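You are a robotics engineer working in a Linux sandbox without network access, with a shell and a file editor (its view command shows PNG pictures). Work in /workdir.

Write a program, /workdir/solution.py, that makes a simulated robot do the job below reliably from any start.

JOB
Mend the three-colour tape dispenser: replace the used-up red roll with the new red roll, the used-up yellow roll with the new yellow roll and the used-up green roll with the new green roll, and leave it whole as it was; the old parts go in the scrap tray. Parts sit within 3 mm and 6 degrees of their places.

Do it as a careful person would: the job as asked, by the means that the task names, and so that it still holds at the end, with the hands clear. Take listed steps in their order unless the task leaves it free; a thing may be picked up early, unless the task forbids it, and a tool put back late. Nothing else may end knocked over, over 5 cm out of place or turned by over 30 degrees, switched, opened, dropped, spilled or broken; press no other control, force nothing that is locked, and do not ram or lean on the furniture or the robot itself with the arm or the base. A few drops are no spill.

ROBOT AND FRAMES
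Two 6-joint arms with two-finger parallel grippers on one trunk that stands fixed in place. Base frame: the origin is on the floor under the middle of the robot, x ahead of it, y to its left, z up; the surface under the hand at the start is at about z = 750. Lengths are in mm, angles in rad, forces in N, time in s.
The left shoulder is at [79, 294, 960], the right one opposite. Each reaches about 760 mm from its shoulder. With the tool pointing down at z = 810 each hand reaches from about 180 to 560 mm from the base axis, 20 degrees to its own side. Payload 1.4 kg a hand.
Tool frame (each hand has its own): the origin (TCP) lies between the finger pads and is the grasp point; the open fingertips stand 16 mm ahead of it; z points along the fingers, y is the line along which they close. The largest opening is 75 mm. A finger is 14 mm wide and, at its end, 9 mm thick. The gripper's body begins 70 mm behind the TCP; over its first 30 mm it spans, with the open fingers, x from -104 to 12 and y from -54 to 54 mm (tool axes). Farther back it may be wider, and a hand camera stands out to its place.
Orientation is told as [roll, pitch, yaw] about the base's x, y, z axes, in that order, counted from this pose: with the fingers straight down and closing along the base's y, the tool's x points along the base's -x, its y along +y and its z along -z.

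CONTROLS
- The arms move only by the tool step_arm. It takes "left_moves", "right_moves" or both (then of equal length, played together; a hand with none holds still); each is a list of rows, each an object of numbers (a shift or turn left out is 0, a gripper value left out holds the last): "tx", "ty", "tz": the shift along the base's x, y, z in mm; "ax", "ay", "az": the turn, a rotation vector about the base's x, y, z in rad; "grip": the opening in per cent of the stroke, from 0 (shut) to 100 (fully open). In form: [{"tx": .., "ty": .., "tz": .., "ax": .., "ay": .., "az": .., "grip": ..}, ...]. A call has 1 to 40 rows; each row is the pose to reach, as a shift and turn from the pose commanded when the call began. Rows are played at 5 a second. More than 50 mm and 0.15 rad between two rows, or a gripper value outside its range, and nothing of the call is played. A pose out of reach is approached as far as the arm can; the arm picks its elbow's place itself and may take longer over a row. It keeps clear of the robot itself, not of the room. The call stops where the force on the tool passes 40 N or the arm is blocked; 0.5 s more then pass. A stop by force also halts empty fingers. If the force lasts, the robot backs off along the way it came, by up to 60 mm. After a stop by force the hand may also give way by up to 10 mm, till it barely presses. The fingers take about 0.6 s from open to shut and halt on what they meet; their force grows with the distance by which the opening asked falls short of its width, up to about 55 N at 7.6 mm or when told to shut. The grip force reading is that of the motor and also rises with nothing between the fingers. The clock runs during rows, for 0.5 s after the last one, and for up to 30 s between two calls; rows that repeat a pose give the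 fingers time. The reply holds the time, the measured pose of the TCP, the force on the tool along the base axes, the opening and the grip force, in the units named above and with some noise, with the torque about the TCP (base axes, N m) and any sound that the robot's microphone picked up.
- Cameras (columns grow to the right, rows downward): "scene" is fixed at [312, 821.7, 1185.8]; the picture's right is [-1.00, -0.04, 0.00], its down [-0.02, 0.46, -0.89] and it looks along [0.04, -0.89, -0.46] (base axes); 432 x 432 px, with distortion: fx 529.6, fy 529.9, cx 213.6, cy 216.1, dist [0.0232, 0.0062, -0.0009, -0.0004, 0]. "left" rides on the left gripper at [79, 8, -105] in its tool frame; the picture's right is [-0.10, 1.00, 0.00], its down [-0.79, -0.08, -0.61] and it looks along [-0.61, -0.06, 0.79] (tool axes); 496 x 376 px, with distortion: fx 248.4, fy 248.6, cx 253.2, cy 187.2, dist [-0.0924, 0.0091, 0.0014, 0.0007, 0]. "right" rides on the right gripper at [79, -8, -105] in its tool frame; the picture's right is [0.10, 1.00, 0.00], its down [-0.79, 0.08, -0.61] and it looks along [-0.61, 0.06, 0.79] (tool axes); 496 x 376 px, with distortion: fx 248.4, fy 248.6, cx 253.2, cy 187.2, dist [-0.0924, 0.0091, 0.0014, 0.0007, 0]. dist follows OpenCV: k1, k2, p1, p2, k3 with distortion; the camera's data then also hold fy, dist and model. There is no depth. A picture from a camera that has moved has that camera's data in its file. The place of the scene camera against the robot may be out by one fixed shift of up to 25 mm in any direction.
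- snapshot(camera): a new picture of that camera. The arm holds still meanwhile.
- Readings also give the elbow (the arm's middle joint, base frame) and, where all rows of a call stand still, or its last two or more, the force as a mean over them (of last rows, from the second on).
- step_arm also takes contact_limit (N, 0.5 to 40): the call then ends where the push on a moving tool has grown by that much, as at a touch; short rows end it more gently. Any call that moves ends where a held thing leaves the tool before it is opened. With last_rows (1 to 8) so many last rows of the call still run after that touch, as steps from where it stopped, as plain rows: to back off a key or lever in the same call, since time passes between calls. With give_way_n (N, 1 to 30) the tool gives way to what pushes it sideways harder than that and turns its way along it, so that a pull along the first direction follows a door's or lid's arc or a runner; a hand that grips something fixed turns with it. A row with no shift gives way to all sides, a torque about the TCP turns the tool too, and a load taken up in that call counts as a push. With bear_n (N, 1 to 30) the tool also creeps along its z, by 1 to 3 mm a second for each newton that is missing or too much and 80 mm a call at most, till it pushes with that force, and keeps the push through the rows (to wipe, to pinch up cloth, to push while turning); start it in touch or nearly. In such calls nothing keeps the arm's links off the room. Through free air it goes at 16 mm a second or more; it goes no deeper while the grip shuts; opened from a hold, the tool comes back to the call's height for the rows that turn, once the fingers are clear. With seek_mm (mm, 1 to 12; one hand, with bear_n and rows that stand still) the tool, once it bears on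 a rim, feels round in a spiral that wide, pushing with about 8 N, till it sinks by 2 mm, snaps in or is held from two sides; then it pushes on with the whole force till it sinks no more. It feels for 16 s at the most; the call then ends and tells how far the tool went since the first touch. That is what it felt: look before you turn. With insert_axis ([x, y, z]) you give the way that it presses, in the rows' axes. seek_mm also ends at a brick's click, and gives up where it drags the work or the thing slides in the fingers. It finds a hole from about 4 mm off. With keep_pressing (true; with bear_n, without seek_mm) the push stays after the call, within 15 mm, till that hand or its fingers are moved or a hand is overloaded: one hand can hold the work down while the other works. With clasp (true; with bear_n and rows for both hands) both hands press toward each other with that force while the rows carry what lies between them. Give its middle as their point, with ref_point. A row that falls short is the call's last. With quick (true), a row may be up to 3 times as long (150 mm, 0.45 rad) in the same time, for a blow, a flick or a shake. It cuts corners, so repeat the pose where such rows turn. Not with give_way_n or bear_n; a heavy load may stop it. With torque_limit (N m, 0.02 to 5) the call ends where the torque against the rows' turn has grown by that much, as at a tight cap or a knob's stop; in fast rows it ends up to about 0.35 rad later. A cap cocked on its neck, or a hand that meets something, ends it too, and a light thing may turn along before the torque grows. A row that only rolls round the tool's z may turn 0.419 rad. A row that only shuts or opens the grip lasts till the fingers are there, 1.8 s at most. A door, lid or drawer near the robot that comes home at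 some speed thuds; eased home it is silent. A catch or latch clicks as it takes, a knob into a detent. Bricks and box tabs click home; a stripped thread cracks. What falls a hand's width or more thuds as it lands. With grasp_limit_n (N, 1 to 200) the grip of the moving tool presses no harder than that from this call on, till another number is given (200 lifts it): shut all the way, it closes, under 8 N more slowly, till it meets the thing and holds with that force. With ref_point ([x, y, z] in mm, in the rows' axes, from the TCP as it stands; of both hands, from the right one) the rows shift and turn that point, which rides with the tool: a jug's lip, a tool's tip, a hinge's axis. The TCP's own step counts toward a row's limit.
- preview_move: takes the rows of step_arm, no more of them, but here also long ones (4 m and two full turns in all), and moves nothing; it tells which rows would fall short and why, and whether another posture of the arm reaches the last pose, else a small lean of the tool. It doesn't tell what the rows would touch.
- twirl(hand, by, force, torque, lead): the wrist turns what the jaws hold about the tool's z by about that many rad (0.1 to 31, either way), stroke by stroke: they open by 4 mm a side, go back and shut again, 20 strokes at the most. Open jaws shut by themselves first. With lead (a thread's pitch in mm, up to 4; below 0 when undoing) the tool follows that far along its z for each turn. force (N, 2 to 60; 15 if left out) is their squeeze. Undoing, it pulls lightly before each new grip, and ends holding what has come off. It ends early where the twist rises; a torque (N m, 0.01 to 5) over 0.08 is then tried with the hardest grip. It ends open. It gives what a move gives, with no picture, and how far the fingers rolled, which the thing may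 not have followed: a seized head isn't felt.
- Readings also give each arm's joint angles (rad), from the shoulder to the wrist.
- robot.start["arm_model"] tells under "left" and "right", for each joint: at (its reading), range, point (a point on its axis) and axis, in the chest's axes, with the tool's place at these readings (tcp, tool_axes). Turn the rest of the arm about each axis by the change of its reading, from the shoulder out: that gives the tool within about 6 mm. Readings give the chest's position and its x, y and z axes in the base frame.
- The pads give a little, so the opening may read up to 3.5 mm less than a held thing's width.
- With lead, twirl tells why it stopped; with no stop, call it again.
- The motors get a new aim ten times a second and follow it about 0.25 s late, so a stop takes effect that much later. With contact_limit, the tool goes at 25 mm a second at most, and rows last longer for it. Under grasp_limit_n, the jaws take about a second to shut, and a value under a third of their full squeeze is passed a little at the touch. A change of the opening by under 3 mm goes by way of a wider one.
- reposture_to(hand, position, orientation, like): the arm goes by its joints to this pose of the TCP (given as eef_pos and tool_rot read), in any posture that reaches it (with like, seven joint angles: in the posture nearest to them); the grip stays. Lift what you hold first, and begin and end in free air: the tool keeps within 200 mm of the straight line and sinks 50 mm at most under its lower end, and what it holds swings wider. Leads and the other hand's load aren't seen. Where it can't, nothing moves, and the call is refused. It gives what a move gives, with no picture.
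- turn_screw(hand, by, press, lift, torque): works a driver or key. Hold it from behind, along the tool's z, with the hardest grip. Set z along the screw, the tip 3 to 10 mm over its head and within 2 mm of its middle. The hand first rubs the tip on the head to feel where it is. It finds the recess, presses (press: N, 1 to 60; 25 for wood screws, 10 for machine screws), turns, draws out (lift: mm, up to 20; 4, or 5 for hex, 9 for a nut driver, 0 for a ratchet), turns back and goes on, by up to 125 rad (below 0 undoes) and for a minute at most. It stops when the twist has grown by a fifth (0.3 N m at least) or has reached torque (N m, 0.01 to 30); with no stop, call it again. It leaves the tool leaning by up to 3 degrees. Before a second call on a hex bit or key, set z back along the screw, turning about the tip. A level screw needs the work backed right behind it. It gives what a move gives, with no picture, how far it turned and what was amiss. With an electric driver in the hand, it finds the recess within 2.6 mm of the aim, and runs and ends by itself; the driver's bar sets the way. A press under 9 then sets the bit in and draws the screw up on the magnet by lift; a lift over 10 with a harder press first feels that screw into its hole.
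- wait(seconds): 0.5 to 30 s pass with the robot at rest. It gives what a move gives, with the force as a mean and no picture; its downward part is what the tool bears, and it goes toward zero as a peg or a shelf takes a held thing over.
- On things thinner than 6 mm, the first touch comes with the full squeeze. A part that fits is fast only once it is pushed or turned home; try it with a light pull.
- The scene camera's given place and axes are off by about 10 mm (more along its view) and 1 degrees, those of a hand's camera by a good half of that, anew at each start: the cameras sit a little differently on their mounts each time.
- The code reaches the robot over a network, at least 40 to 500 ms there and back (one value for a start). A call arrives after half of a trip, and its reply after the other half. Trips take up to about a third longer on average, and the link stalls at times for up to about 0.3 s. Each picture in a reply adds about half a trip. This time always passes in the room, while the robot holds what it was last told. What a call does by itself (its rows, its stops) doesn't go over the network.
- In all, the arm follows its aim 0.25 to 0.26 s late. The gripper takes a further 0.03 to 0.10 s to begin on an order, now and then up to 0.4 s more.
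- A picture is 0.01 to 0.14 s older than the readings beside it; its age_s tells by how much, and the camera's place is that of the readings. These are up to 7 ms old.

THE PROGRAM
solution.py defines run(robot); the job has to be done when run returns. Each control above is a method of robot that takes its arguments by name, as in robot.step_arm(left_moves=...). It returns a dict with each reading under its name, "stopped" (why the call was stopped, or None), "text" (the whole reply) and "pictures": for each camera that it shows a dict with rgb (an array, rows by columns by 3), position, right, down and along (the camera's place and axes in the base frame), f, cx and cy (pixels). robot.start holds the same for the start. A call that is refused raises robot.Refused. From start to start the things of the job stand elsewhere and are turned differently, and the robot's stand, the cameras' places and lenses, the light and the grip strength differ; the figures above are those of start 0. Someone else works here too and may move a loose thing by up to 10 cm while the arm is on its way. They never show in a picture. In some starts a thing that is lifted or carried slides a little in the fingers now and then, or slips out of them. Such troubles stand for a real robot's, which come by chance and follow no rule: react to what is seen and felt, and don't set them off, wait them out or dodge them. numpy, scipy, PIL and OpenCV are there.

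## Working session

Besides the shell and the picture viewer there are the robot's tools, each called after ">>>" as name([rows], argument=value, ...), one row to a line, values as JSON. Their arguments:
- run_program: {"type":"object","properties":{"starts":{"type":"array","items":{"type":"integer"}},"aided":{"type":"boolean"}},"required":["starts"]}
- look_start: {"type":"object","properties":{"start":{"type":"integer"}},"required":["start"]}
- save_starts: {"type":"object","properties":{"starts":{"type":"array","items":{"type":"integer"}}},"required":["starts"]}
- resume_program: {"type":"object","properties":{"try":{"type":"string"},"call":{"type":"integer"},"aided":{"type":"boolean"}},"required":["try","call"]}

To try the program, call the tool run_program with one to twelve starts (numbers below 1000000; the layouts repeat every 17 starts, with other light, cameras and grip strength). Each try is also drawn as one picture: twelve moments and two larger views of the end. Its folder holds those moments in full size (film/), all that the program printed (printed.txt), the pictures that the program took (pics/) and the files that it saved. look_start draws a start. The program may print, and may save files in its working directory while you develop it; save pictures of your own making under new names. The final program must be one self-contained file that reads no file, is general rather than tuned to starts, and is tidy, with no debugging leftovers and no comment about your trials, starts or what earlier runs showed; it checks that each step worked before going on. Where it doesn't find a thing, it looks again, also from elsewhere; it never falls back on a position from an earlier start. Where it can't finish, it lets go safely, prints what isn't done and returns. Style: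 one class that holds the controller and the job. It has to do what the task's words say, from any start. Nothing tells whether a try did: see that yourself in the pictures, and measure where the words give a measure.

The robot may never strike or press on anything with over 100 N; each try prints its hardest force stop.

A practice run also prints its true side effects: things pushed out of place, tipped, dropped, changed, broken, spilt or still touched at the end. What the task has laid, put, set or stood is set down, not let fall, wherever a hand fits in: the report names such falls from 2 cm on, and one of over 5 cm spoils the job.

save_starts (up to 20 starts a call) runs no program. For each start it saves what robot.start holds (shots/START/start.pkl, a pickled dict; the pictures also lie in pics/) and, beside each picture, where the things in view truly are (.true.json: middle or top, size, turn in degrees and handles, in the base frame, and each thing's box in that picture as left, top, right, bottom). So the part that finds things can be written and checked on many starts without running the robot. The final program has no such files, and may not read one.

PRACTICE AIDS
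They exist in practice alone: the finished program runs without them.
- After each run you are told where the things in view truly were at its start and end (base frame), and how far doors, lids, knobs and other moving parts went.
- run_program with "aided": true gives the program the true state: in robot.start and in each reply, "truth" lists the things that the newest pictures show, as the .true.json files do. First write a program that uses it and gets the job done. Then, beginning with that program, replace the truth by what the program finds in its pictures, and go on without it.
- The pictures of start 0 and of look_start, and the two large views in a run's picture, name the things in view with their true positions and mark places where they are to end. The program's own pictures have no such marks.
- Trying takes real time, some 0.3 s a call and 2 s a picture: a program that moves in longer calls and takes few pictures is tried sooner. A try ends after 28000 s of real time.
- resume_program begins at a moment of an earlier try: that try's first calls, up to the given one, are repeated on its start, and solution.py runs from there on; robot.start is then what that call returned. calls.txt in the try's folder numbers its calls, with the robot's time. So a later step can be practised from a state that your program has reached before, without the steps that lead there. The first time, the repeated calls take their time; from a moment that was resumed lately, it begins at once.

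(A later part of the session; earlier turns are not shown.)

```bash
cd /workdir && cat src/g_plan.py; cat dev.py; cat S2 G V
```

```text
    # ---------------------------------------------------------------------------- planning

    def bay(self, colour):
        return self.dispenser @ shift(X * BAY[colour])

    def in_bay(self, colour, place):
        """Whether both pins lie in the slots, the right way round and within 3 mm along them.
        Toward the collar's side the wall itself stops the roll well within that."""
        local = inverse(self.bay(colour)) @ place
        return -3 < local[0, 3] < 5 and norm(local[1:3, 3]) < 3.2 and angle(local[:3, 0], X) < 6

    def place_of(self, thing):
        return self.bay(thing.colour) if self.bays[thing.colour] is thing else thing.place

    def holder(self, thing):
        return next((hand for hand in self.hands if hand.held is thing), None)

    def relief(self, but=None):
        """How high things other than the dispenser may stand on each cell of the desk."""
        heights = np.where(self.bare > 0, 0.0, 35.0)
        cells = np.dstack([CELLS, np.full(heights.shape, TABLE)])
        heights[self.on_dispenser(cells, 11)] = 12
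        if self.tray is not None:
            beyond = (np.abs(apply(inverse(self.tray), cells)[..., :2]) - TRAY.half).max(2)
            heights[beyond < 10] = TRAY.rim
            heights[beyond < -10] = 0
        if but and but.place is not None:
            heights[cells_near(but.place[:3, 3], max(but.radius, 20) + 11)] = 0
            heights[(bridged(self.edges) | (self.bumps > 0)) & ~cells_near(but.place[:3, 3], but.radius + 1)] = 35
        for thing in self.things:
            if thing.place is not None and thing is not but:
                heights[cells_near(thing.place[:3, 3], max(thing.radius, 20) + 6)] = 2 * (thing.place[2, 3] - TABLE) + 4
        return np.maximum(heights, 1.5 * cv2.GaussianBlur(heights, (0, 0), 3))

    @staticmethod
    def crowding(T, width, heights):
        """How much of a hand that closes on this width dips into what may stand on the desk."""
        points = apply(T, np.r_[hand_points(width + SPARE), hand_points(width)])
        below = heights[cell_of(points)]
        return np.maximum(0, TABLE + below + 4 - points[:, 2])[below > 1].sum() / 5

    def plan(self, hand, place, grips, width, heights):
        """The reachable tool pose, with one of these grips on a round thing at this place, that
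        keeps the hand clearest of all around it and the arm most at ease; None if there is none."""
        outline, walls = hand_points(width + SPARE), moved(self.dispenser, DISPENSER_SOLIDS)
        floor, options = min(TABLE + TRAY.floor, place[2, 3] - max(HALF, width / 2 * norm(place[:2, 0]))), []
        surroundings = place[:3, 3] + lattice((40, 20), (0, 1), (0, 1))
        for rank, grip in enumerate(grips):
            poses = place @ ROLLED[::1 if from_side(grip) else 3] @ inverse(grip)
            for T, q, raised in zip(poses, solve(hand.arm, poses), solve(hand.arm, shift(Z * HOVER) @ poses)):
                if T[2, 2] > -0.6 or abs(T[2, 1]) > 0.5 or margin(hand.arm, q) < REACH_MARGIN:
                    continue
                points = apply(T, outline)
                room = clearance(points, walls)
                if room > -1.5 and points[:, 2].min() > floor + 1:
                    eye = apply(T, hand.camera[:3, 3]) + Z * HOVER
                    hidden = (entry(surroundings - eye, moved(shift(-eye), TRUNK)[0]) < 1).mean()
                    strain = (15 * abs(q[5]) + np.interp(min(q[2], raised[2]), (0.4, 0.8, 1.1), (260, 36, 0))
                              + 200 * max(0, 0.3 - margin(hand.arm, q)))
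                    cost = (self.crowding(T, width, heights) + strain + 12 * rank + 25 * max(0, 5 - room)
                            + 150 * abs(T[2, 1]) + 4 * max(0, 25 - clearance(points, TRUNK)) + 300 * hidden
                            + 12 * in_side_walls(points, place).sum())
                    options.append(Record(T=T, grip=grip, width=width, cost=cost))
        options.sort(key=lambda option: option.cost)
        return next((option for option in options if self.reaches(hand, option.T, 45)), None)

    def plan_pick(self, hand, thing, grips):
        return self.plan(hand, self.place_of(thing), grips, 2 * max(thing.radius, COLLAR), self.relief(thing))

    def plan_thread(self, roll, grips):
        return self.plan(self.helper, roll.place @ shift(X * STANDS_OUT), grips, 2 * COLLAR, self.relief(roll))

    def plan_seat(self, roll, grips):
        return self.plan(self.keeper, self.bay(roll.colour), grips, 2 * ROLL, self.relief())

    @staticmethod
    def good_grips(planner, roll, grips):
        """The grips with which a later step is about as easy as it can be, the best first."""
        plans = [plan for plan in (planner(roll, [grip]) for grip in grips) if plan]
        costs = [plan.cost + 2 * rank for rank, plan in enumerate(plans)]
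        return [plans[k].grip for k in np.argsort(costs) if costs[k] < min(costs) + 40]

    def share_work(self, roll):
        """Choose which hand is to work at a roll's bay; it had best reach the scrap tray too."""
        costs = []
        for self.keeper, self.helper in (self.hands, self.hands[::-1]):
            seat = self.plan_seat(roll, ROLL_GRIPS)
            thread = roll.place is not None and self.plan_thread(roll, COLLAR_GRIPS)
            far = self.tray is None or norm(self.tray[:2, 3] - self.keeper.arm.points[0][:2]) > 610
            costs.append((seat.cost if seat else 999) + (min(thread.cost, 60) if thread else 60)
                         + (0 if self.keeper is self.porter() else 110 if far else 25))
        self.keeper, self.helper = self.hands if costs[0] <= costs[1] else self.hands[::-1]

    def porter(self, core=None):
        """The hand that holds a used-up roll if it reaches the scrap tray, or else the one by the tray."""
        holder = core and self.holder(core)
        if holder and self.tray is not None and self.scrap_spot(holder) is not None:
            return holder
        return self.left if self.tray is None or self.tray[1, 3] > -30 else self.right

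    @staticmethod
    def rests(hand, point, headings):
        """The poses in which what a hand holds can be set down on a point. A spindle that is held
        by its nose is tipped so far that it comes to lie on its side."""
        radius, steep = hand.held.radius, abs(hand.holds[2, 0])
        lying = [shift(point + Z * (radius + (radius == DRUM))) @ spin(Z, heading) for heading in headings]
        standing = [axis_pose(point + Z * (PIN if radius == DRUM else HALF), Z, X)]
        if from_nose(hand.holds):
            standing = [shift(point + Z * (PIN - 1)) @ spin(Z, heading) @ spin(Y, rise)
                        for heading in headings for rise in ((30, 40, 66) if radius == DRUM else (66,))]
        return lying * int(steep < 0.85) + standing * int(steep > 0.5)

    def scrap_spot(self, hand):
        """A free place in the scrap tray for what a hand holds, in the tray's frame; None if there is none."""
        heights, options = self.relief(), []
        others = [core.place[:2, 3] for core in self.cores.values() if core.place is not None]
        for point in lattice((52, 26), (26, 26), (0, 1)) + Z * TRAY.floor:
            room = min([norm(apply(self.tray, point)[:2] - other) for other in others], default=99)
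            for place in self.rests(hand, point, range(0, 360, 45)) if room > 36 else ():
                plan = self.plan(hand, self.tray @ place, [hand.holds], 2 * CORE, heights)
                if plan:
                    options.append((plan.cost - min(room, 70) - 0.3 * abs(point[0]), place))
        return cheapest(options)

    def bare_places(self, hands, radius):
        """Points of the desk with free room round them and near these hands, the best first."""
        room = cv2.distanceTransform(np.uint8(self.relief() < 15), cv2.DIST_L2, 5) * CELL
        room[self.on_dispenser(np.dstack([CELLS, np.full(room.shape, TABLE)]), radius + 15)] = 0
        stretch = np.max([np.linalg.norm(CELLS - hand.arm.points[0][:2], axis=2) for hand in hands], 0)
        merit = np.minimum(room, 65) - 0.25 * np.maximum(stretch - 450, 0) - 0.5 * np.maximum(310 - CELLS[..., 0], 0)
        merit[(room < radius + 8) | (CELLS[..., 0] < 240) | (np.abs(CELLS[..., 1]) > 340)] = -np.inf
        if self.tray is not None:
            merit[cells_near(self.tray[:3, 3], 100)] = -np.inf
        while merit.max() > -np.inf:
            point = np.r_[CELLS[np.unravel_index(merit.argmax(), merit.shape)], TABLE]
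            merit[cells_near(point, 30)] = -np.inf
            yield point

    def free_spot(self, hand):
        """A bare place for what a hand holds; if it can be, where the hand that will need it can take it."""
        thing, heights = hand.held, self.relief()
        user = (self.keeper, self.side_grips(thing)[:2]) if from_side(hand.holds) else (self.helper, TOP_GRIPS[:3])
        if from_nose(hand.holds):
            user = self.keeper, self.side_grips(thing)
        if thing.radius == CORE and thing.spindle is None:
            user = self.porter(), user[1]
        for grips in ([(hand, [hand.holds]), user], [(hand, [hand.holds])]):
            options = []
            for rank, point in enumerate(islice(self.bare_places([h for h, _ in grips], thing.radius), 15)):
                for place in self.rests(hand, point, range(0, 360, 30)):
                    plans = [self.plan(h, place, choice, 2 * thing.radius, heights) for h, choice in grips]
                    if all(plans):
                        on_collar = max(0, -place[2, 0] - 0.55)
                        options.append((sum(plan.cost for plan in plans) + 10 * rank + 400 * on_collar, place))
                if options and min(cost for cost, _ in options) < 50 + 20 * rank:
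                    break
            if options:
                return cheapest(options)
        raise Trouble(f"there is no free place for the {thing.name}")

    @staticmethod
    def side_grips(thing):
        return {DRUM: DRUM_GRIPS, CORE: CORE_GRIPS, ROLL: ROLL_GRIPS}[thing.radius]

    @staticmethod
    def end_grips(thing):
        return SPINDLE_GRIPS if thing.radius == DRUM else TOP_GRIPS

    @staticmethod
    def odd_grips(thing):
        """Grips that are good only for getting a thing out of an awkward place."""
        bare = thing.radius == DRUM
        sides = [in_hand(tilt, -6 * bare, 10) for tilt in (90, -90, 77, -103, 67, -113, 54, -126)]
        ends = [in_hand(tilt, 0, 18) for tilt in (-18, -9, 24, 31, 0, 15)] if bare else TOP_GRIPS
        return sides + [grip @ spin(Y, 180) for grip in ends]

    @staticmethod
    def pairings(holds, held_width, grips, width):
        """The roomiest ways to add one of these grips to a hold, with the fingers of both hands between
        each other: the room, less the grip's rank, and the second hand's pose in the thing's frame."""
        own, pairs = inverse(holds), {}
        for rank, grip in enumerate(grips):
            for T in ROLLED @ inverse(grip):
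                if abs(T[:3, 1] @ own[:3, 1]) < 0.5:
                    room = min(hands_apart(own, held_width, T, width + spare) for spare in (0, SPARE))
                    if room > 0.8:
                        room = min(room, bodies_apart(own, T) - 3, 6)
                        kind = (np.cross(T[:3, 1], own[:3, 1])[0] > 0, grip[0, 0] > 0)
                        pairs.setdefault(kind, []).append((room - 1.5 * max(0, ROOMY - room) - rank, T))
        return [max(ways, key=lambda way: way[0]) for ways in pairs.values()]

    def meeting(self, holder, grips, width):
        """Where in the air to hold a thing, and the other hand's pose in that thing's frame for one
        of these grips. None if the hands don't fit together, or if that has been tried twice with this hold."""
        if holder.meetings > 1:
            return None
        taker, own = holder.other, inverse(holder.holds)
        now = self.tool(holder) @ holder.holds
        upward = -1 if from_nose(holder.holds) else 1
        places = np.r_[(IN_THE_AIR[:, None] @ spin(Z, 90 - 90 * upward) @ ROLLED[::3]).reshape(-1, 4, 4), [now]]
        over_tray = self.tray is not None and cells_near(self.tray[:3, 3], 80)
        heights = cv2.blur(np.maximum(self.relief(), TRAY.rim * over_tray), (25, 25))[cell_of(places[:, :3, 3])]
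        corners, options = np.concatenate(hand_parts(STROKE)), []
        for room, T in self.pairings(holder.holds, holder.width, grips, width):
            poses = [(holder, places @ own), (taker, places @ T), (taker, places @ T @ shift(BACK * 80))]
            ease = np.min([margin(hand.arm, solve(hand.arm, P)) for hand, P in poses], 0)
            low = np.min([(P[:, 2, :3] @ corners.T).min(1) + P[:, 2, 3] for _, P in poses], 0)
            spread = sum(SIDE[hand.name] * (P[:, 1, :3] @ hand.arm.wrist + P[:, 1, 3]) for hand, P in poses[:2])
            merit = (100 * np.minimum(ease, 0.5) + np.interp(spread, (60, 170, 200), (-30, 25, 30))
                     + 8 * room - 0.5 * heights - 10 * sum(P[:, 2, 2] for _, P in poses[:2])
                     + 3 * (places[:, :3, :3] * now[:3, :3]).sum((1, 2)))
            merit[-1] += 20
            merit -= 50 * holder.meetings * (np.abs(places - now)[:, :3, 3].max(1) < 40)
            tips_out = upward * places[:, 2, 0] < 0.2
            merit[(ease < REACH_MARGIN) | (low < SAFE_HEIGHT) | (spread < 60) | tips_out] = -np.inf
            options += [(merit[k], places[k], T) for k in np.argsort(-merit)[:20] if merit[k] > -np.inf]
        plans = []
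        for merit, place, T in options:
            if self.reaches(holder, place @ own) and all(
                    self.reaches(taker, place @ T @ shift(BACK * gap)) for gap in (0, 80)):
                gap = bodies_apart(self.as_read(holder, place @ own), self.as_read(taker, place @ T))
                plans.append(Record(place=place, T=T, merit=merit + 6 * min(0, gap - 2)))
        return max(plans, key=lambda plan: plan.merit, default=None)
# development wrapper: logs, overlays and truth comparison around the real program
import glob,os,pickle,time,traceback,sys
SRC=''.join(open(f).read() for f in sorted(glob.glob('/workdir/src/[a-z]_*.py')))
for a,b in(('spread=np.linalg.inv(H))','spread=np.linalg.inv(H),pixels=pixels,good=good)'),('        return max((f for f in fits if agreement(f) > 0.42','        self.fits = fits; return max((f for f in fits if agreement(f) > 0.42'),('Record(zero=','Record(used=used, zero='),('width=width, cost=cost','width=width, room=room, cost=cost')):
    assert a in SRC,a;SRC=SRC.replace(a,b)
open('/tmp/built.py','w').write(SRC)
exec(compile(SRC,'/tmp/built.py','exec'))
np.set_printoptions(precision=1,suppress=True,linewidth=200)
BUDGET=900;MAXREC=12;DROPS=None
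if os.path.exists('/workdir/drops.py'): exec(open('/workdir/drops.py').read())
G=Record(rec=0,log=None,n=0,t=0,truth={},view=None,fits=[],calls=[],step='')
def say(*a):
    if G.log: print(f'[{G.n} t{G.t:.0f}]',*a,file=G.log,flush=True)
def draw(v,fits,s=2):
    im=cv2.resize((np.clip(v.image/200,0,1)**.75*255).astype(np.uint8),None,fx=s,fy=s,interpolation=cv2.INTER_CUBIC)
    for f in fits:
        if not hasattr(f,'pixels'): continue
        for q,g in zip(f.pixels,f.good):
            cv2.circle(im,tuple(((q+.5)*s*16-8).astype(int).tolist()),12,(0,255,255) if g else (255,0,255),-1,cv2.LINE_AA,4)
    return im
VIEWS=[]
_fit=fit
def fit(view,model,guess,slack,play,keep=3):
    f=_fit(view,model,guess,slack,play,keep)
    if not hasattr(view,'fits'): view.fits=[];VIEWS.append(view)
    view.fits.append(f);f.guess=guess
    return f
def flush(keep=0):
    while len(VIEWS)>keep:
        v=VIEWS.pop(0)
        if hasattr(v,'n'): cv2.imwrite(f'dbg/{v.n:03d}_{v.hand.name[0]}.jpg',draw(v,[f for f in v.fits if f.score>.35] or v.fits)[...,::-1],[1,88]);save(G.m,v)
class Spy:
    def __init__(s,r): s.r=r;s.start=r.start;s.Refused=r.Refused;s.keep(r.start)
    def keep(s,res):
        for t in res.get('truth',[]):
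            if 'centre' in t and t['name']!='ribbed spindle': G.truth[t['name']]=t
        sp=[t for t in res.get('truth',[]) if t['name']=='ribbed spindle']
        if 'truth' in res: G.spindles=sp;G.fresh=res['truth']
        G.t=res.get('t',G.t)
    def __getattr__(s,k):
        def call(**kw):
            if G.n>=BUDGET: raise KeyboardInterrupt('budget')
            res=getattr(s.r,k)(**kw);G.n+=1;s.keep(res)
            odd=[l[:200] for l in res['text'].split('\n') if any(w in l for w in('reach','heard','short','left the','slip','meet'))]
            if odd or res.get('stopped'): say('!!',k,res.get('stopped'),odd)
            G.calls.append((k,kw,{a:b for a,b in res.items() if a!='pictures'}))
            return res
        return call
def tru(name):
    t=G.truth.get(name);return None if t is None else np.array(t['centre'])
def desc(T): return f'{T[:3,3]} ax{np.round(T[:3,0]*100).astype(int)}'
class Dev(Mender):
    def view_from(s,hand,picture):
        v=super().view_from(hand,picture);v.n=G.n;v.picture=picture;v.truth=getattr(G,'fresh',None);return v
    def learn(s,view,found):
        b=s.belief.copy();seen=view.camera@found.T
        stands=pose(turn(Z*b[38]),(*b[36:38],795))
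        super().learn(view,found)
        say(f'  learn {view.hand.name} v{view.n} {found.score:.2f}/{found.count} miss',seen[:3,3]-stands[:3,3],np.degrees(turn_of(seen@inverse(stands))),'REJECTED' if (b==s.belief).all() else '')
    def look(s,hand):
        before=hand.holds if hand.held else None
        v=super().look(hand)
        if hand.held:
            f=G.state;raw=hand.camera@f.T
            say(f'  held {hand.held.name} {f.score:.2f}/{f.count}',desc(raw),'was',desc(before),'w',hand.width,'sp',hand.held.spindle)
        v.step=G.step;v.held=hand.held and hand.held.name;v.holds=getattr(hand,'holds',None)
        return v
    def measure(s,view,model,guess,slack,play,keep=3):
        f=super().measure(view,model,guess,slack,play,keep)
        if sys._getframe(1).f_code.co_name not in('<listcomp>','best'): say(f'  measure v{getattr(view,"n","")} {f.score:.2f}/{f.count}',desc(f.place),'off',f.place[:3,3]-guess[:3,3],f'{angle(f.place[:3,0],guess[:3,0]):.1f}deg')
        return f
    def settle(s,hand,T,*a,**k):
        n=G.n;ok=super().settle(hand,T,*a,**k);now=s.tool(hand)
        say(f'  settle {hand.name} {G.n-n} calls err',now[:3,3]-T[:3,3],f'{np.degrees(apart(now,T)[1]):.1f}deg',ok);return ok
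    def shut(s,hand,force,width):
        ok=super().shut(hand,force,width);say(f'  shut {hand.name} for {width} w',hand.width,ok,'other moved',s.tool(hand.other)[:3,3]-getattr(s,'p0',s.tool(hand.other)[:3,3]) if G.step in('meet',) else '');return ok
    def meeting(s,holder,grips,width):
        p=super().meeting(holder,grips,width)
        say('  meeting',p and (desc(p.place),f'room {hands_apart(inverse(holder.holds),holder.width,p.T,width):.1f} body {bodies_apart(inverse(holder.holds),p.T):.1f} grip',desc(inverse(p.T)),'q',solve(holder.arm,p.place@inverse(holder.holds)),solve(holder.other.arm,p.place@p.T)));return p
    def approach(s,hand,T,gaps,way=Z):
        s.p0=s.tool(hand.other)[:3,3]
        super().approach(hand,T,gaps,way)
        if gaps: say(f'  approach {hand.name} to {gaps[-1]} err',s.tool(hand)[:3,3]-T[:3,3]-way*gaps[-1],'q3 %.2f'%hand.q[2])
    def spot(s,view,thing,near,*a):
        f=super().spot(view,thing,near,*a)
        if not a:
            b=f or max(s.fits,key=lambda f:f.score*f.count*f.paint**4,default=None)
            say(f'  spot v{view.n} {thing.name}','FOUND' if f else 'none',b and f'{desc(b.place)} sp {b.spindle} {b.score:.2f}/{b.count} paint {b.paint:.2f}')
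            if not hasattr(view,'fits'): view.fits=[];VIEWS.append(view)
            if b and hasattr(b,'pixels'): b.guess=b.T;view.fits.append(b)
        return f
    def with_spindle(s,view,thing,found):
        f=G.state=super().with_spindle(view,thing,found)
        if f is not found or f.paint<.8: say(f'  state v{view.n} {thing.name} {thing.spindle}->{f.spindle} {f.score:.2f}/{f.count} paint {f.paint:.2f} (was {found.score:.2f} {found.paint:.2f})')
        return f
    def send(s,hand,path,opening=None,**o):
        t=hand.held
        if DROPS and t and opening is None and len(path)>3 and t.colour not in G.dropped:
            kind=('spindle' if t.radius==DRUM else ('core' if t.spindle is None else 'old') if t.radius==CORE else None if t.spindle is None else 'fast' if t.fast else 'loose')
            who=[sys._getframe(k).f_code.co_name for k in(1,2,3)]
            lift=who[1:]==['withdraw','pick'];carry=who[0]=='follow'
            if kind==G.want[t.colour] and(carry and G.rng.random()<.8 or lift and G.rng.random()<.25):
                G.dropped.add(t.colour);k=len(path)-1 if lift else int(G.rng.integers(1,min(len(path),18)))
                rows=[dict(zip(("tx","ty","tz","ax","ay","az"),difference(T,hand.read).tolist())) for T in path[:k+2]]
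                rows[k]['grip']=float(min(100,100*(hand.width+8)/STROKE));rows.append({**rows[-1],'grip':0.})
                r=s.robot.step_arm(**{hand.name+'_moves':rows});s.read(r);hand.lead=np.zeros(6)
                say('DROP',t.name,kind,'lift' if lift else f'row {k}/{len(path)}',s.tool(hand)[:3,3]);raise Trouble('forced drop')
        return super().send(hand,path,opening,**o)
    def recover(s):
        G.rec+=1
        if not isinstance(sys.exc_info()[1],(Trouble,type(None))): say('Error',traceback.format_exc()[-700:])
        if G.rec>MAXREC: say('RECOVER',sys.exc_info()[1]);raise KeyboardInterrupt('too many recoveries')
        say('RECOVER',sys.exc_info()[1]);say('  truth',[(t['name'],t['centre'],t.get('tilt')) for t in getattr(G,'fresh',[]) if any(k in t['name'] for k in('red','yellow','green','ribbed')) and 'centre' in t and abs(t['centre'][2]-795)>1]);super().recover();say('  holds',[(h.held and h.held.name,h.width) for h in s.hands])
def save(s,v):
    hand=v.hand
    pickle.dump(dict(picture=v.picture,hand=hand.name,q=v.q,width=v.width,other=v.other,camera=v.camera,mount=hand.camera,solids=v.solids,truth=v.truth,step=getattr(v,'step',''),
        held=getattr(v,'held',None),holds=getattr(v,'holds',None),fits=[(f.T,f.guess,f.score,f.count) for f in getattr(v,'fits',[])],dispenser=s.dispenser),open(f'dbg/{v.n:03d}_{hand.name[0]}.pkl','wb'))
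def traced(name):
    base=getattr(Mender,name)
    def f(s,*a,**k):
        G.step=name;say('==',name,*[getattr(x,'name',x) for x in a if isinstance(x,str) or hasattr(x,'name')])
        try: r=base(s,*a,**k)
        except Trouble as e: raise
        if name=='share_work': say('  keeper',s.keeper.name)
        if name=='survey':
            for h in s.hands:
                say('cam',h.name,h.camera[:3,3],'terms',np.degrees(s.belief[h.terms]).round(2).tolist())
            say('dispenser',desc(s.dispenser),tru('used-up yellow roll'),'tray',s.tray is not None and desc(s.tray),tru('scrap tray'))
            for c in COLOURS: say(c,s.rolls[c].place is not None and s.rolls[c].place[:3,3],tru(c+' roll'))
            cv2.imwrite('dbg/bare.png',np.uint8(255-s.relief()[::-1,::-1]*3))
        flush(2);return r
    setattr(Dev,name,f)
for name in STEPS if 'STEPS' in globals() else 'survey hand_over meet scrap draw_spindle thread seat push_home inspect search pick put_down set_aside find_tray share_work'.split():
    if hasattr(Mender,name): traced(name)
def run(robot):
    os.makedirs('dbg',exist_ok=True);G.log=open('log.txt','w');t0=time.process_time()
    m=Dev(Spy(robot));G.m=m
    if DROPS:
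        G.rng=np.random.default_rng(int(np.asarray(robot.start['pictures']['scene']['rgb'],int).sum())+SALT);G.dropped=set()
        G.want={c:G.rng.choice(list(DROPS),p=np.array(list(DROPS.values()))/sum(DROPS.values())) for c in COLOURS};say('want',G.want)
    try: m.mend()
    except Trouble as e: say('END',e)
    except KeyboardInterrupt as e: say('ABORT',e)
    except Exception: say(traceback.format_exc()[-900:])
    say('DONE' if all(t.done for t in m.things[:6]) else 'UNFINISHED');flush();pickle.dump(G.calls,open('calls.pkl','wb'));say('cpu',time.process_time()-t0)
#!/bin/bash
# short story of a run: drops, recoveries, finds
r=${1%%:*}; s=${1#*:}; [ "$s" = "$1" ] && s='*'
for d in runs/$(printf %03d $((10#$r)))_start$s; do echo "#### $d"; grep -E "DROP|RECOVER|FOUND|Error|left the|ABORT|DONE|UNFIN|== set_aside|keeper right|state .*[0-9e]->" $d/log.txt | grep -v "forced drop" | grep -vE "state .* (None->None|0->0|15.0->15.0)" | sed -E 's/ +/ /g; s/ t[0-9]+\]/]/; s/step_arm stopped in//; s/; the commanded.*//' | cut -c1-135 | awk '{k=$0; sub(/^\[[0-9]+\] /,"",k); if(k!=p) print; p=k}' | head -${2:-45}; done
#!/bin/bash
# G run:start first last [width] : log lines between two calls
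r=${1%%:*}; s=${1#*:}
grep -v "learn\| 0 calls\|  truth\|  holds" runs/$(printf %03d $((10#$r)))_start$s/log.txt | awk -F'[][ ]' -v a=$2 -v b=$3 '$2>=a && $2<=b' | sed -E 's/ +/ /g; s/ t[0-9]+\]/]/' | cut -c1-${4:-170}
#!/usr/bin/env python3
# V run start:call ... -> v/m.jpg : crops round the fits of saved looks
import sys,glob,numpy as np,cv2,pickle
from mont import mont
from dev import make_view,project
r=int(sys.argv[1]);ims=[];labs=[];full=False;cols=4
for a in sys.argv[2:]:
    if a=='full': full=True;continue
    if ':' in a: s,a=a.split(':')
    f=glob.glob(f'/workdir/runs/{r:03d}_start{s}/dbg/{int(a):03d}_*.jpg')
    if not f: print('missing',s,a);continue
    im=cv2.imread(f[0])[...,::-1]
    if full: im=cv2.resize(im,None,fx=.62,fy=.62,interpolation=cv2.INTER_AREA)
    else:
        d=pickle.load(open(f[0][:-3]+'pkl','rb'));v=make_view(d['picture'])
        c=project(v,d['fits'][-1][0][:3,3])*2 if d['fits'] else np.array([496,300.])
        c=np.clip(c,[190,170],[802,582]).astype(int);im=im[c[1]-170:c[1]+170,c[0]-190:c[0]+190]
    ims.append(np.ascontiguousarray(im));labs.append(f'{s}:{a}')
mont(ims,'/workdir/v/m.jpg',3 if full else 5,1.0,labels=labs)
```

```bash
cd /workdir && sed -n 20,85p src/f_see.py; ./G 37:196 60 140 | grep -n -i -E "held|RECOVER|shut|== " | head -50
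```

```text
    def snap(self, hand):
        return self.view_from(hand, self.robot.snapshot(camera=hand.name)["pictures"][hand.name])

    def look(self, hand):
        """Take a picture; measure what the hand holds, and learn the arm's errors where possible."""
        view = self.snap(hand)
        hand.q, hand.read, hand.lead = view.q, forward(hand.arm, view.q)[0], np.zeros(6)
        blocked = []
        if hand.held:
            self.measure_held(hand, view)
            blocked = moved(inverse(hand.camera) @ hand.holds, solids_of(hand.held))
        view.solids += blocked
        view.dispenser = self.dispenser is not None and self.spot_dispenser(view, self.dispenser)
        if view.dispenser:
            self.learn(view, view.dispenser)
            self.placed(view).solids += blocked + moved(view.dispenser.T, DISPENSER_SOLIDS)
            self.dispenser = view.camera @ view.dispenser.T
        return view

    def measure_held(self, hand, view):
        """See how a thing lies between the pads; it may have slid or swung, or its spindle may have."""
        thing, fits = hand.held, []
        for swing in (0, -15, 15, -30, 30):
            guess = inverse(hand.camera) @ shift(Z * 10) @ spin(Y, swing) @ shift(Z * -10) @ hand.holds
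            fits.append(fit(view, model_of(thing), guess, 12 if swing else 8, 0.15))
            if fits[0].score > 0.7:
                break
        fits = [f for f in fits if f.count >= 0.8 * fits[0].count]
        found = self.with_spindle(view, thing, max(fits, key=lambda f: f.score + 0.15 * (f is fits[0])))
        if found.score > 0.55:
            before, hand.holds = hand.holds, self.between_pads(hand.camera @ found.T)
            slid, swung = apart(before, hand.holds)
            if found.spindle is None and from_nose(hand.holds):
                hand.holds = hand.holds @ spin(Y, 180)
            self.note_spindle(thing, found.spindle, self.tool(hand))
            if swung > 0.14 or slid > 5.5 and thing.radius > DRUM:
                hand.meetings = 0
                raise Trouble(f"the {thing.name} has moved in the {hand.name} hand")
        elif hand.width < hand.gripped - 6:
            raise Trouble(f"the {thing.name} has left the {hand.name} hand")

    def spindle_states(self, thing, between=()):
        """How the spindle may lie in a thing: at home, pushed out, or not at all."""
        spindle, core = self.spindles[thing.colour], self.cores[thing.colour]
        lost = thing.radius == ROLL and core.spindle is None and spindle.place is None and not self.holder(spindle)
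        if thing.radius == DRUM or thing.spindle is None and not lost:
            return [thing.spindle]
        return [0, *between, STANDS_OUT] + ([] if thing.fast and self.holder(thing) else [None])

    def with_spindle(self, view, thing, found):
        """The fit of a thing with its spindle as the view shows it; a change has to show clearly."""
        fits = []
        for spindle in self.spindle_states(thing, (3, 6, 10)):
            model = round_model(thing.colour, thing.radius, spindle)
            other = found if spindle == thing.spindle else fit(view, model, found.T, 8, 0.15)
            other.place, other.spindle = view.camera @ other.T, spindle
            other.paint, _ = paint_match(view, thing.colour, parts_of(thing.radius, spindle), other.T)
            fits.append(other)
        fits = [f for f in fits if (f.spindle is None) == (thing.spindle is None)
                or f.paint > found.paint + 0.07 and f.score > found.score - 0.1]
        return max(fits, key=lambda f: agreement(f) + 0.12 * (f is found))

    def note_spindle(self, thing, spindle, place):
        before, thing.spindle, thing.fast = thing.spindle, spindle, thing.fast and spindle == 0
        if spindle is None and before is not None:
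            self.spindles[thing.colour].hint = place[:3, 3]
1:[61] == draw_spindle red
3:[61] == meet left
4:[64] held used-up red roll 0.91/95 [ 2.8 -0.2 20.3] ax[ 92 0 -39] was [ 2.4 -0.2 20.8] ax[ 92 0 -39] w 32.5 sp 0
9:[74] shut right for 30.0 w 29.1 True other moved [ 0.3 0.3 -1.4]
10:[75] shut right for 30.0 w 28.7 True other moved [ 0.3 0.4 -1.5]
12:[78] held used-up red roll 0.80/102 [ 0.8 -0.4 22.7] ax[ 92 1 -39] was [ 2.8 -0.2 20.3] ax[ 92 0 -39] w 32.4 sp None
13:[78] == scrap red
14:[82] held used-up red roll 0.87/112 [ 2.7 -0.4 20.5] ax[ 91 2 -41] was [ 0.8 -0.4 22.7] ax[ 92 0 -39] w 32.4 sp None
16:[82] == put_down left
19:[89] == thread red
20:[92] held spindle of the red roll 0.96/52 [ 3.2 -0.2 28.5] ax[-35 0 -94] was [ 4.1 -0. 27.5] ax[-41 0 -91] w 28.5 sp 0
23:[95] held spindle of the red roll 0.93/50 [ 2.9 -0.1 28.8] ax[-36 0 -93] was [ 3.2 -0.2 28.5] ax[-35 0 -94] w 28.5 sp 0
26:[104] == seat red
27:[104] == pick right new red roll
31:[114] shut right for 54.0 w 52.9 True other moved 
32:[116] held new red roll 0.72/92 [-2.9 -0. 9.6] ax[-22 -1 -97] was [-2.6 0. 11.5] ax[-25 0 -97] w 52.9 sp 0
33:[116] == hand_over right
35:[116] == meet right
36:[118] held new red roll 0.72/92 [-3.1 -0.2 10. ] ax[-23 0 -97] was [-2.9 -0. 9.6] ax[-22 0 -97] w 52.9 sp 0
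42:[129] shut left for 54.0 w 51.6 True other moved [ 0.7 -0.4 0.3]
43:[132] held new red roll 0.67/96 [-1.3 0.1 10.1] ax[ 96 0 -28] was [-1.7 0. 11.9] ax[ 96 0 -28] w 51.6 sp 0
44:[132] == push_home new red roll
46:[132] == meet left
```

```bash
cd /workdir && ./S2 37:196; ./S2 37:201; ./G 37:201 183 205
```

```text
#### runs/037_start196
[38] == set_aside right
[57] RECOVER the used-up red roll has moved in the left hand
[288] == set_aside right
[412] DONE
#### runs/037_start201
[38] RECOVER the right hand does not see the used-up red roll
[41] == set_aside left
[51] RECOVER the fingers do not fit round the collar of the spindle of the red roll
[172] RECOVER the new yellow roll is not where it was
[179] spot v179 new yellow roll FOUND [ 389.9 -397.4 758.8] ax[ 0 1 100] sp None 0.85/164 paint 0.99
[192] RECOVER the used-up yellow roll has moved in the left hand
[196] == set_aside left
[198] RECOVER the used-up yellow roll has moved in the left hand
[234] !!  row 2 (right hand): the held thing left the tool
[234] RECOVER the right arm stopped: stopped in row 2 (right hand): the held thing left the tool
[235] !!  row 1 (right hand): the held thing left the tool
[240] spot v240 new yellow roll FOUND [ 388.3 -394.8 763.3] ax[ -2 -4 100] sp 15.0 0.76/119 paint 0.93
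[240] RECOVER the spindle is in the new yellow roll after all
[308] keeper right
[323] == set_aside right
[442] keeper right
[442] DONE
[186] approach left to 0 err [ 0.8 -0.5 2.1] q3 1.23
[189] settle left 3 calls err [ 0. -0.1 -0.8] 0.1deg True
[190] shut left for 34.0 w 33.3 True other moved 
[192] RECOVER the used-up yellow roll has moved in the left hand
[196] == draw_spindle yellow
[196] == hand_over left
[196] meeting None
[196] == set_aside left
[198] RECOVER the used-up yellow roll has moved in the left hand
[202] == draw_spindle yellow
[202] meeting ('[330. 110. 905.] ax[-66 -38 64]', 'room 4.5 body 9.6 grip', '[ 2.8 0. 28.1] ax[-29 0 -96]', 'q', array([0.3, 0.3, 1.8, 1. , 1.2, 1. ]), array([ 1.1, 0.3, 
[202] == meet left
[204] held used-up yellow roll 0.90/89 [ 0.1 -0.1 9. ] ax[ 92 1 -39] was [-0.1 -0.1 9.4] ax[ 91 0 -41] w 33.3 sp 0
```

```bash
cd /workdir && ./G 37:196 48 64; ./G 37:201 160 182;  ./V 37 196:57 196:64 201:192 201:198 201:204 201:172 201:38 201:179 201:240
```

```text
[53] approach left to 0 err [0.3 0.6 1.7] q3 1.63
[54] settle left 1 calls err [0.6 0.6 0.1] 0.1deg True
[55] shut left for 34.0 w 33.2 True other moved 
[57] RECOVER the used-up red roll has moved in the left hand
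[61] == draw_spindle red
[61] meeting ('[330. 110. 905.] ax[-13 -48 87]', 'room 6.6 body 8.7 grip', '[ 3.9 -0. 28.6] ax[-41 0 -91]', 'q', array([0.1, 0.3, 2. , 1. , 0.9, 1.4]), array([1. , 0.3, 1
[61] == meet left
[64] held used-up red roll 0.91/95 [ 2.8 -0.2 20.3] ax[ 92 0 -39] was [ 2.4 -0.2 20.8] ax[ 92 0 -39] w 32.5 sp 0
[162] approach left to 14 err [0.2 0.4 0.2] q3 1.37
[166] approach left to 0 err [-0.1 -0.4 0.5] q3 1.41
[169] == inspect new red roll
[169] measure v169 0.98/84 [431.9 27.1 795.6] ax[-54 84 5] off [-0.6 1.4 0.1] 2.6deg
[170] == share_work new yellow roll
[170] keeper left
[170] == draw_spindle yellow
[170] == pick right new yellow roll
[172] measure v172 0.05/9 [ 470.8 -358.5 759.4] ax[ 0 0 100] off [-1.5 17.4 5.6] 0.0deg
[172] state v172 new yellow roll None->None 0.05/9 paint 0.29 (was 0.05 0.29)
[172] spot v172 new yellow roll none [ 393.2 -395.7 757.6] ax[ 3 0 100] sp None 0.84/88 paint 0.99
[172] RECOVER the new yellow roll is not where it was
[177] == draw_spindle yellow
[177] == search new yellow roll
[179] spot v179 new yellow roll FOUND [ 389.9 -397.4 758.8] ax[ 0 1 100] sp None 0.85/164 paint 0.99
[179] == pick left used-up yellow roll
```

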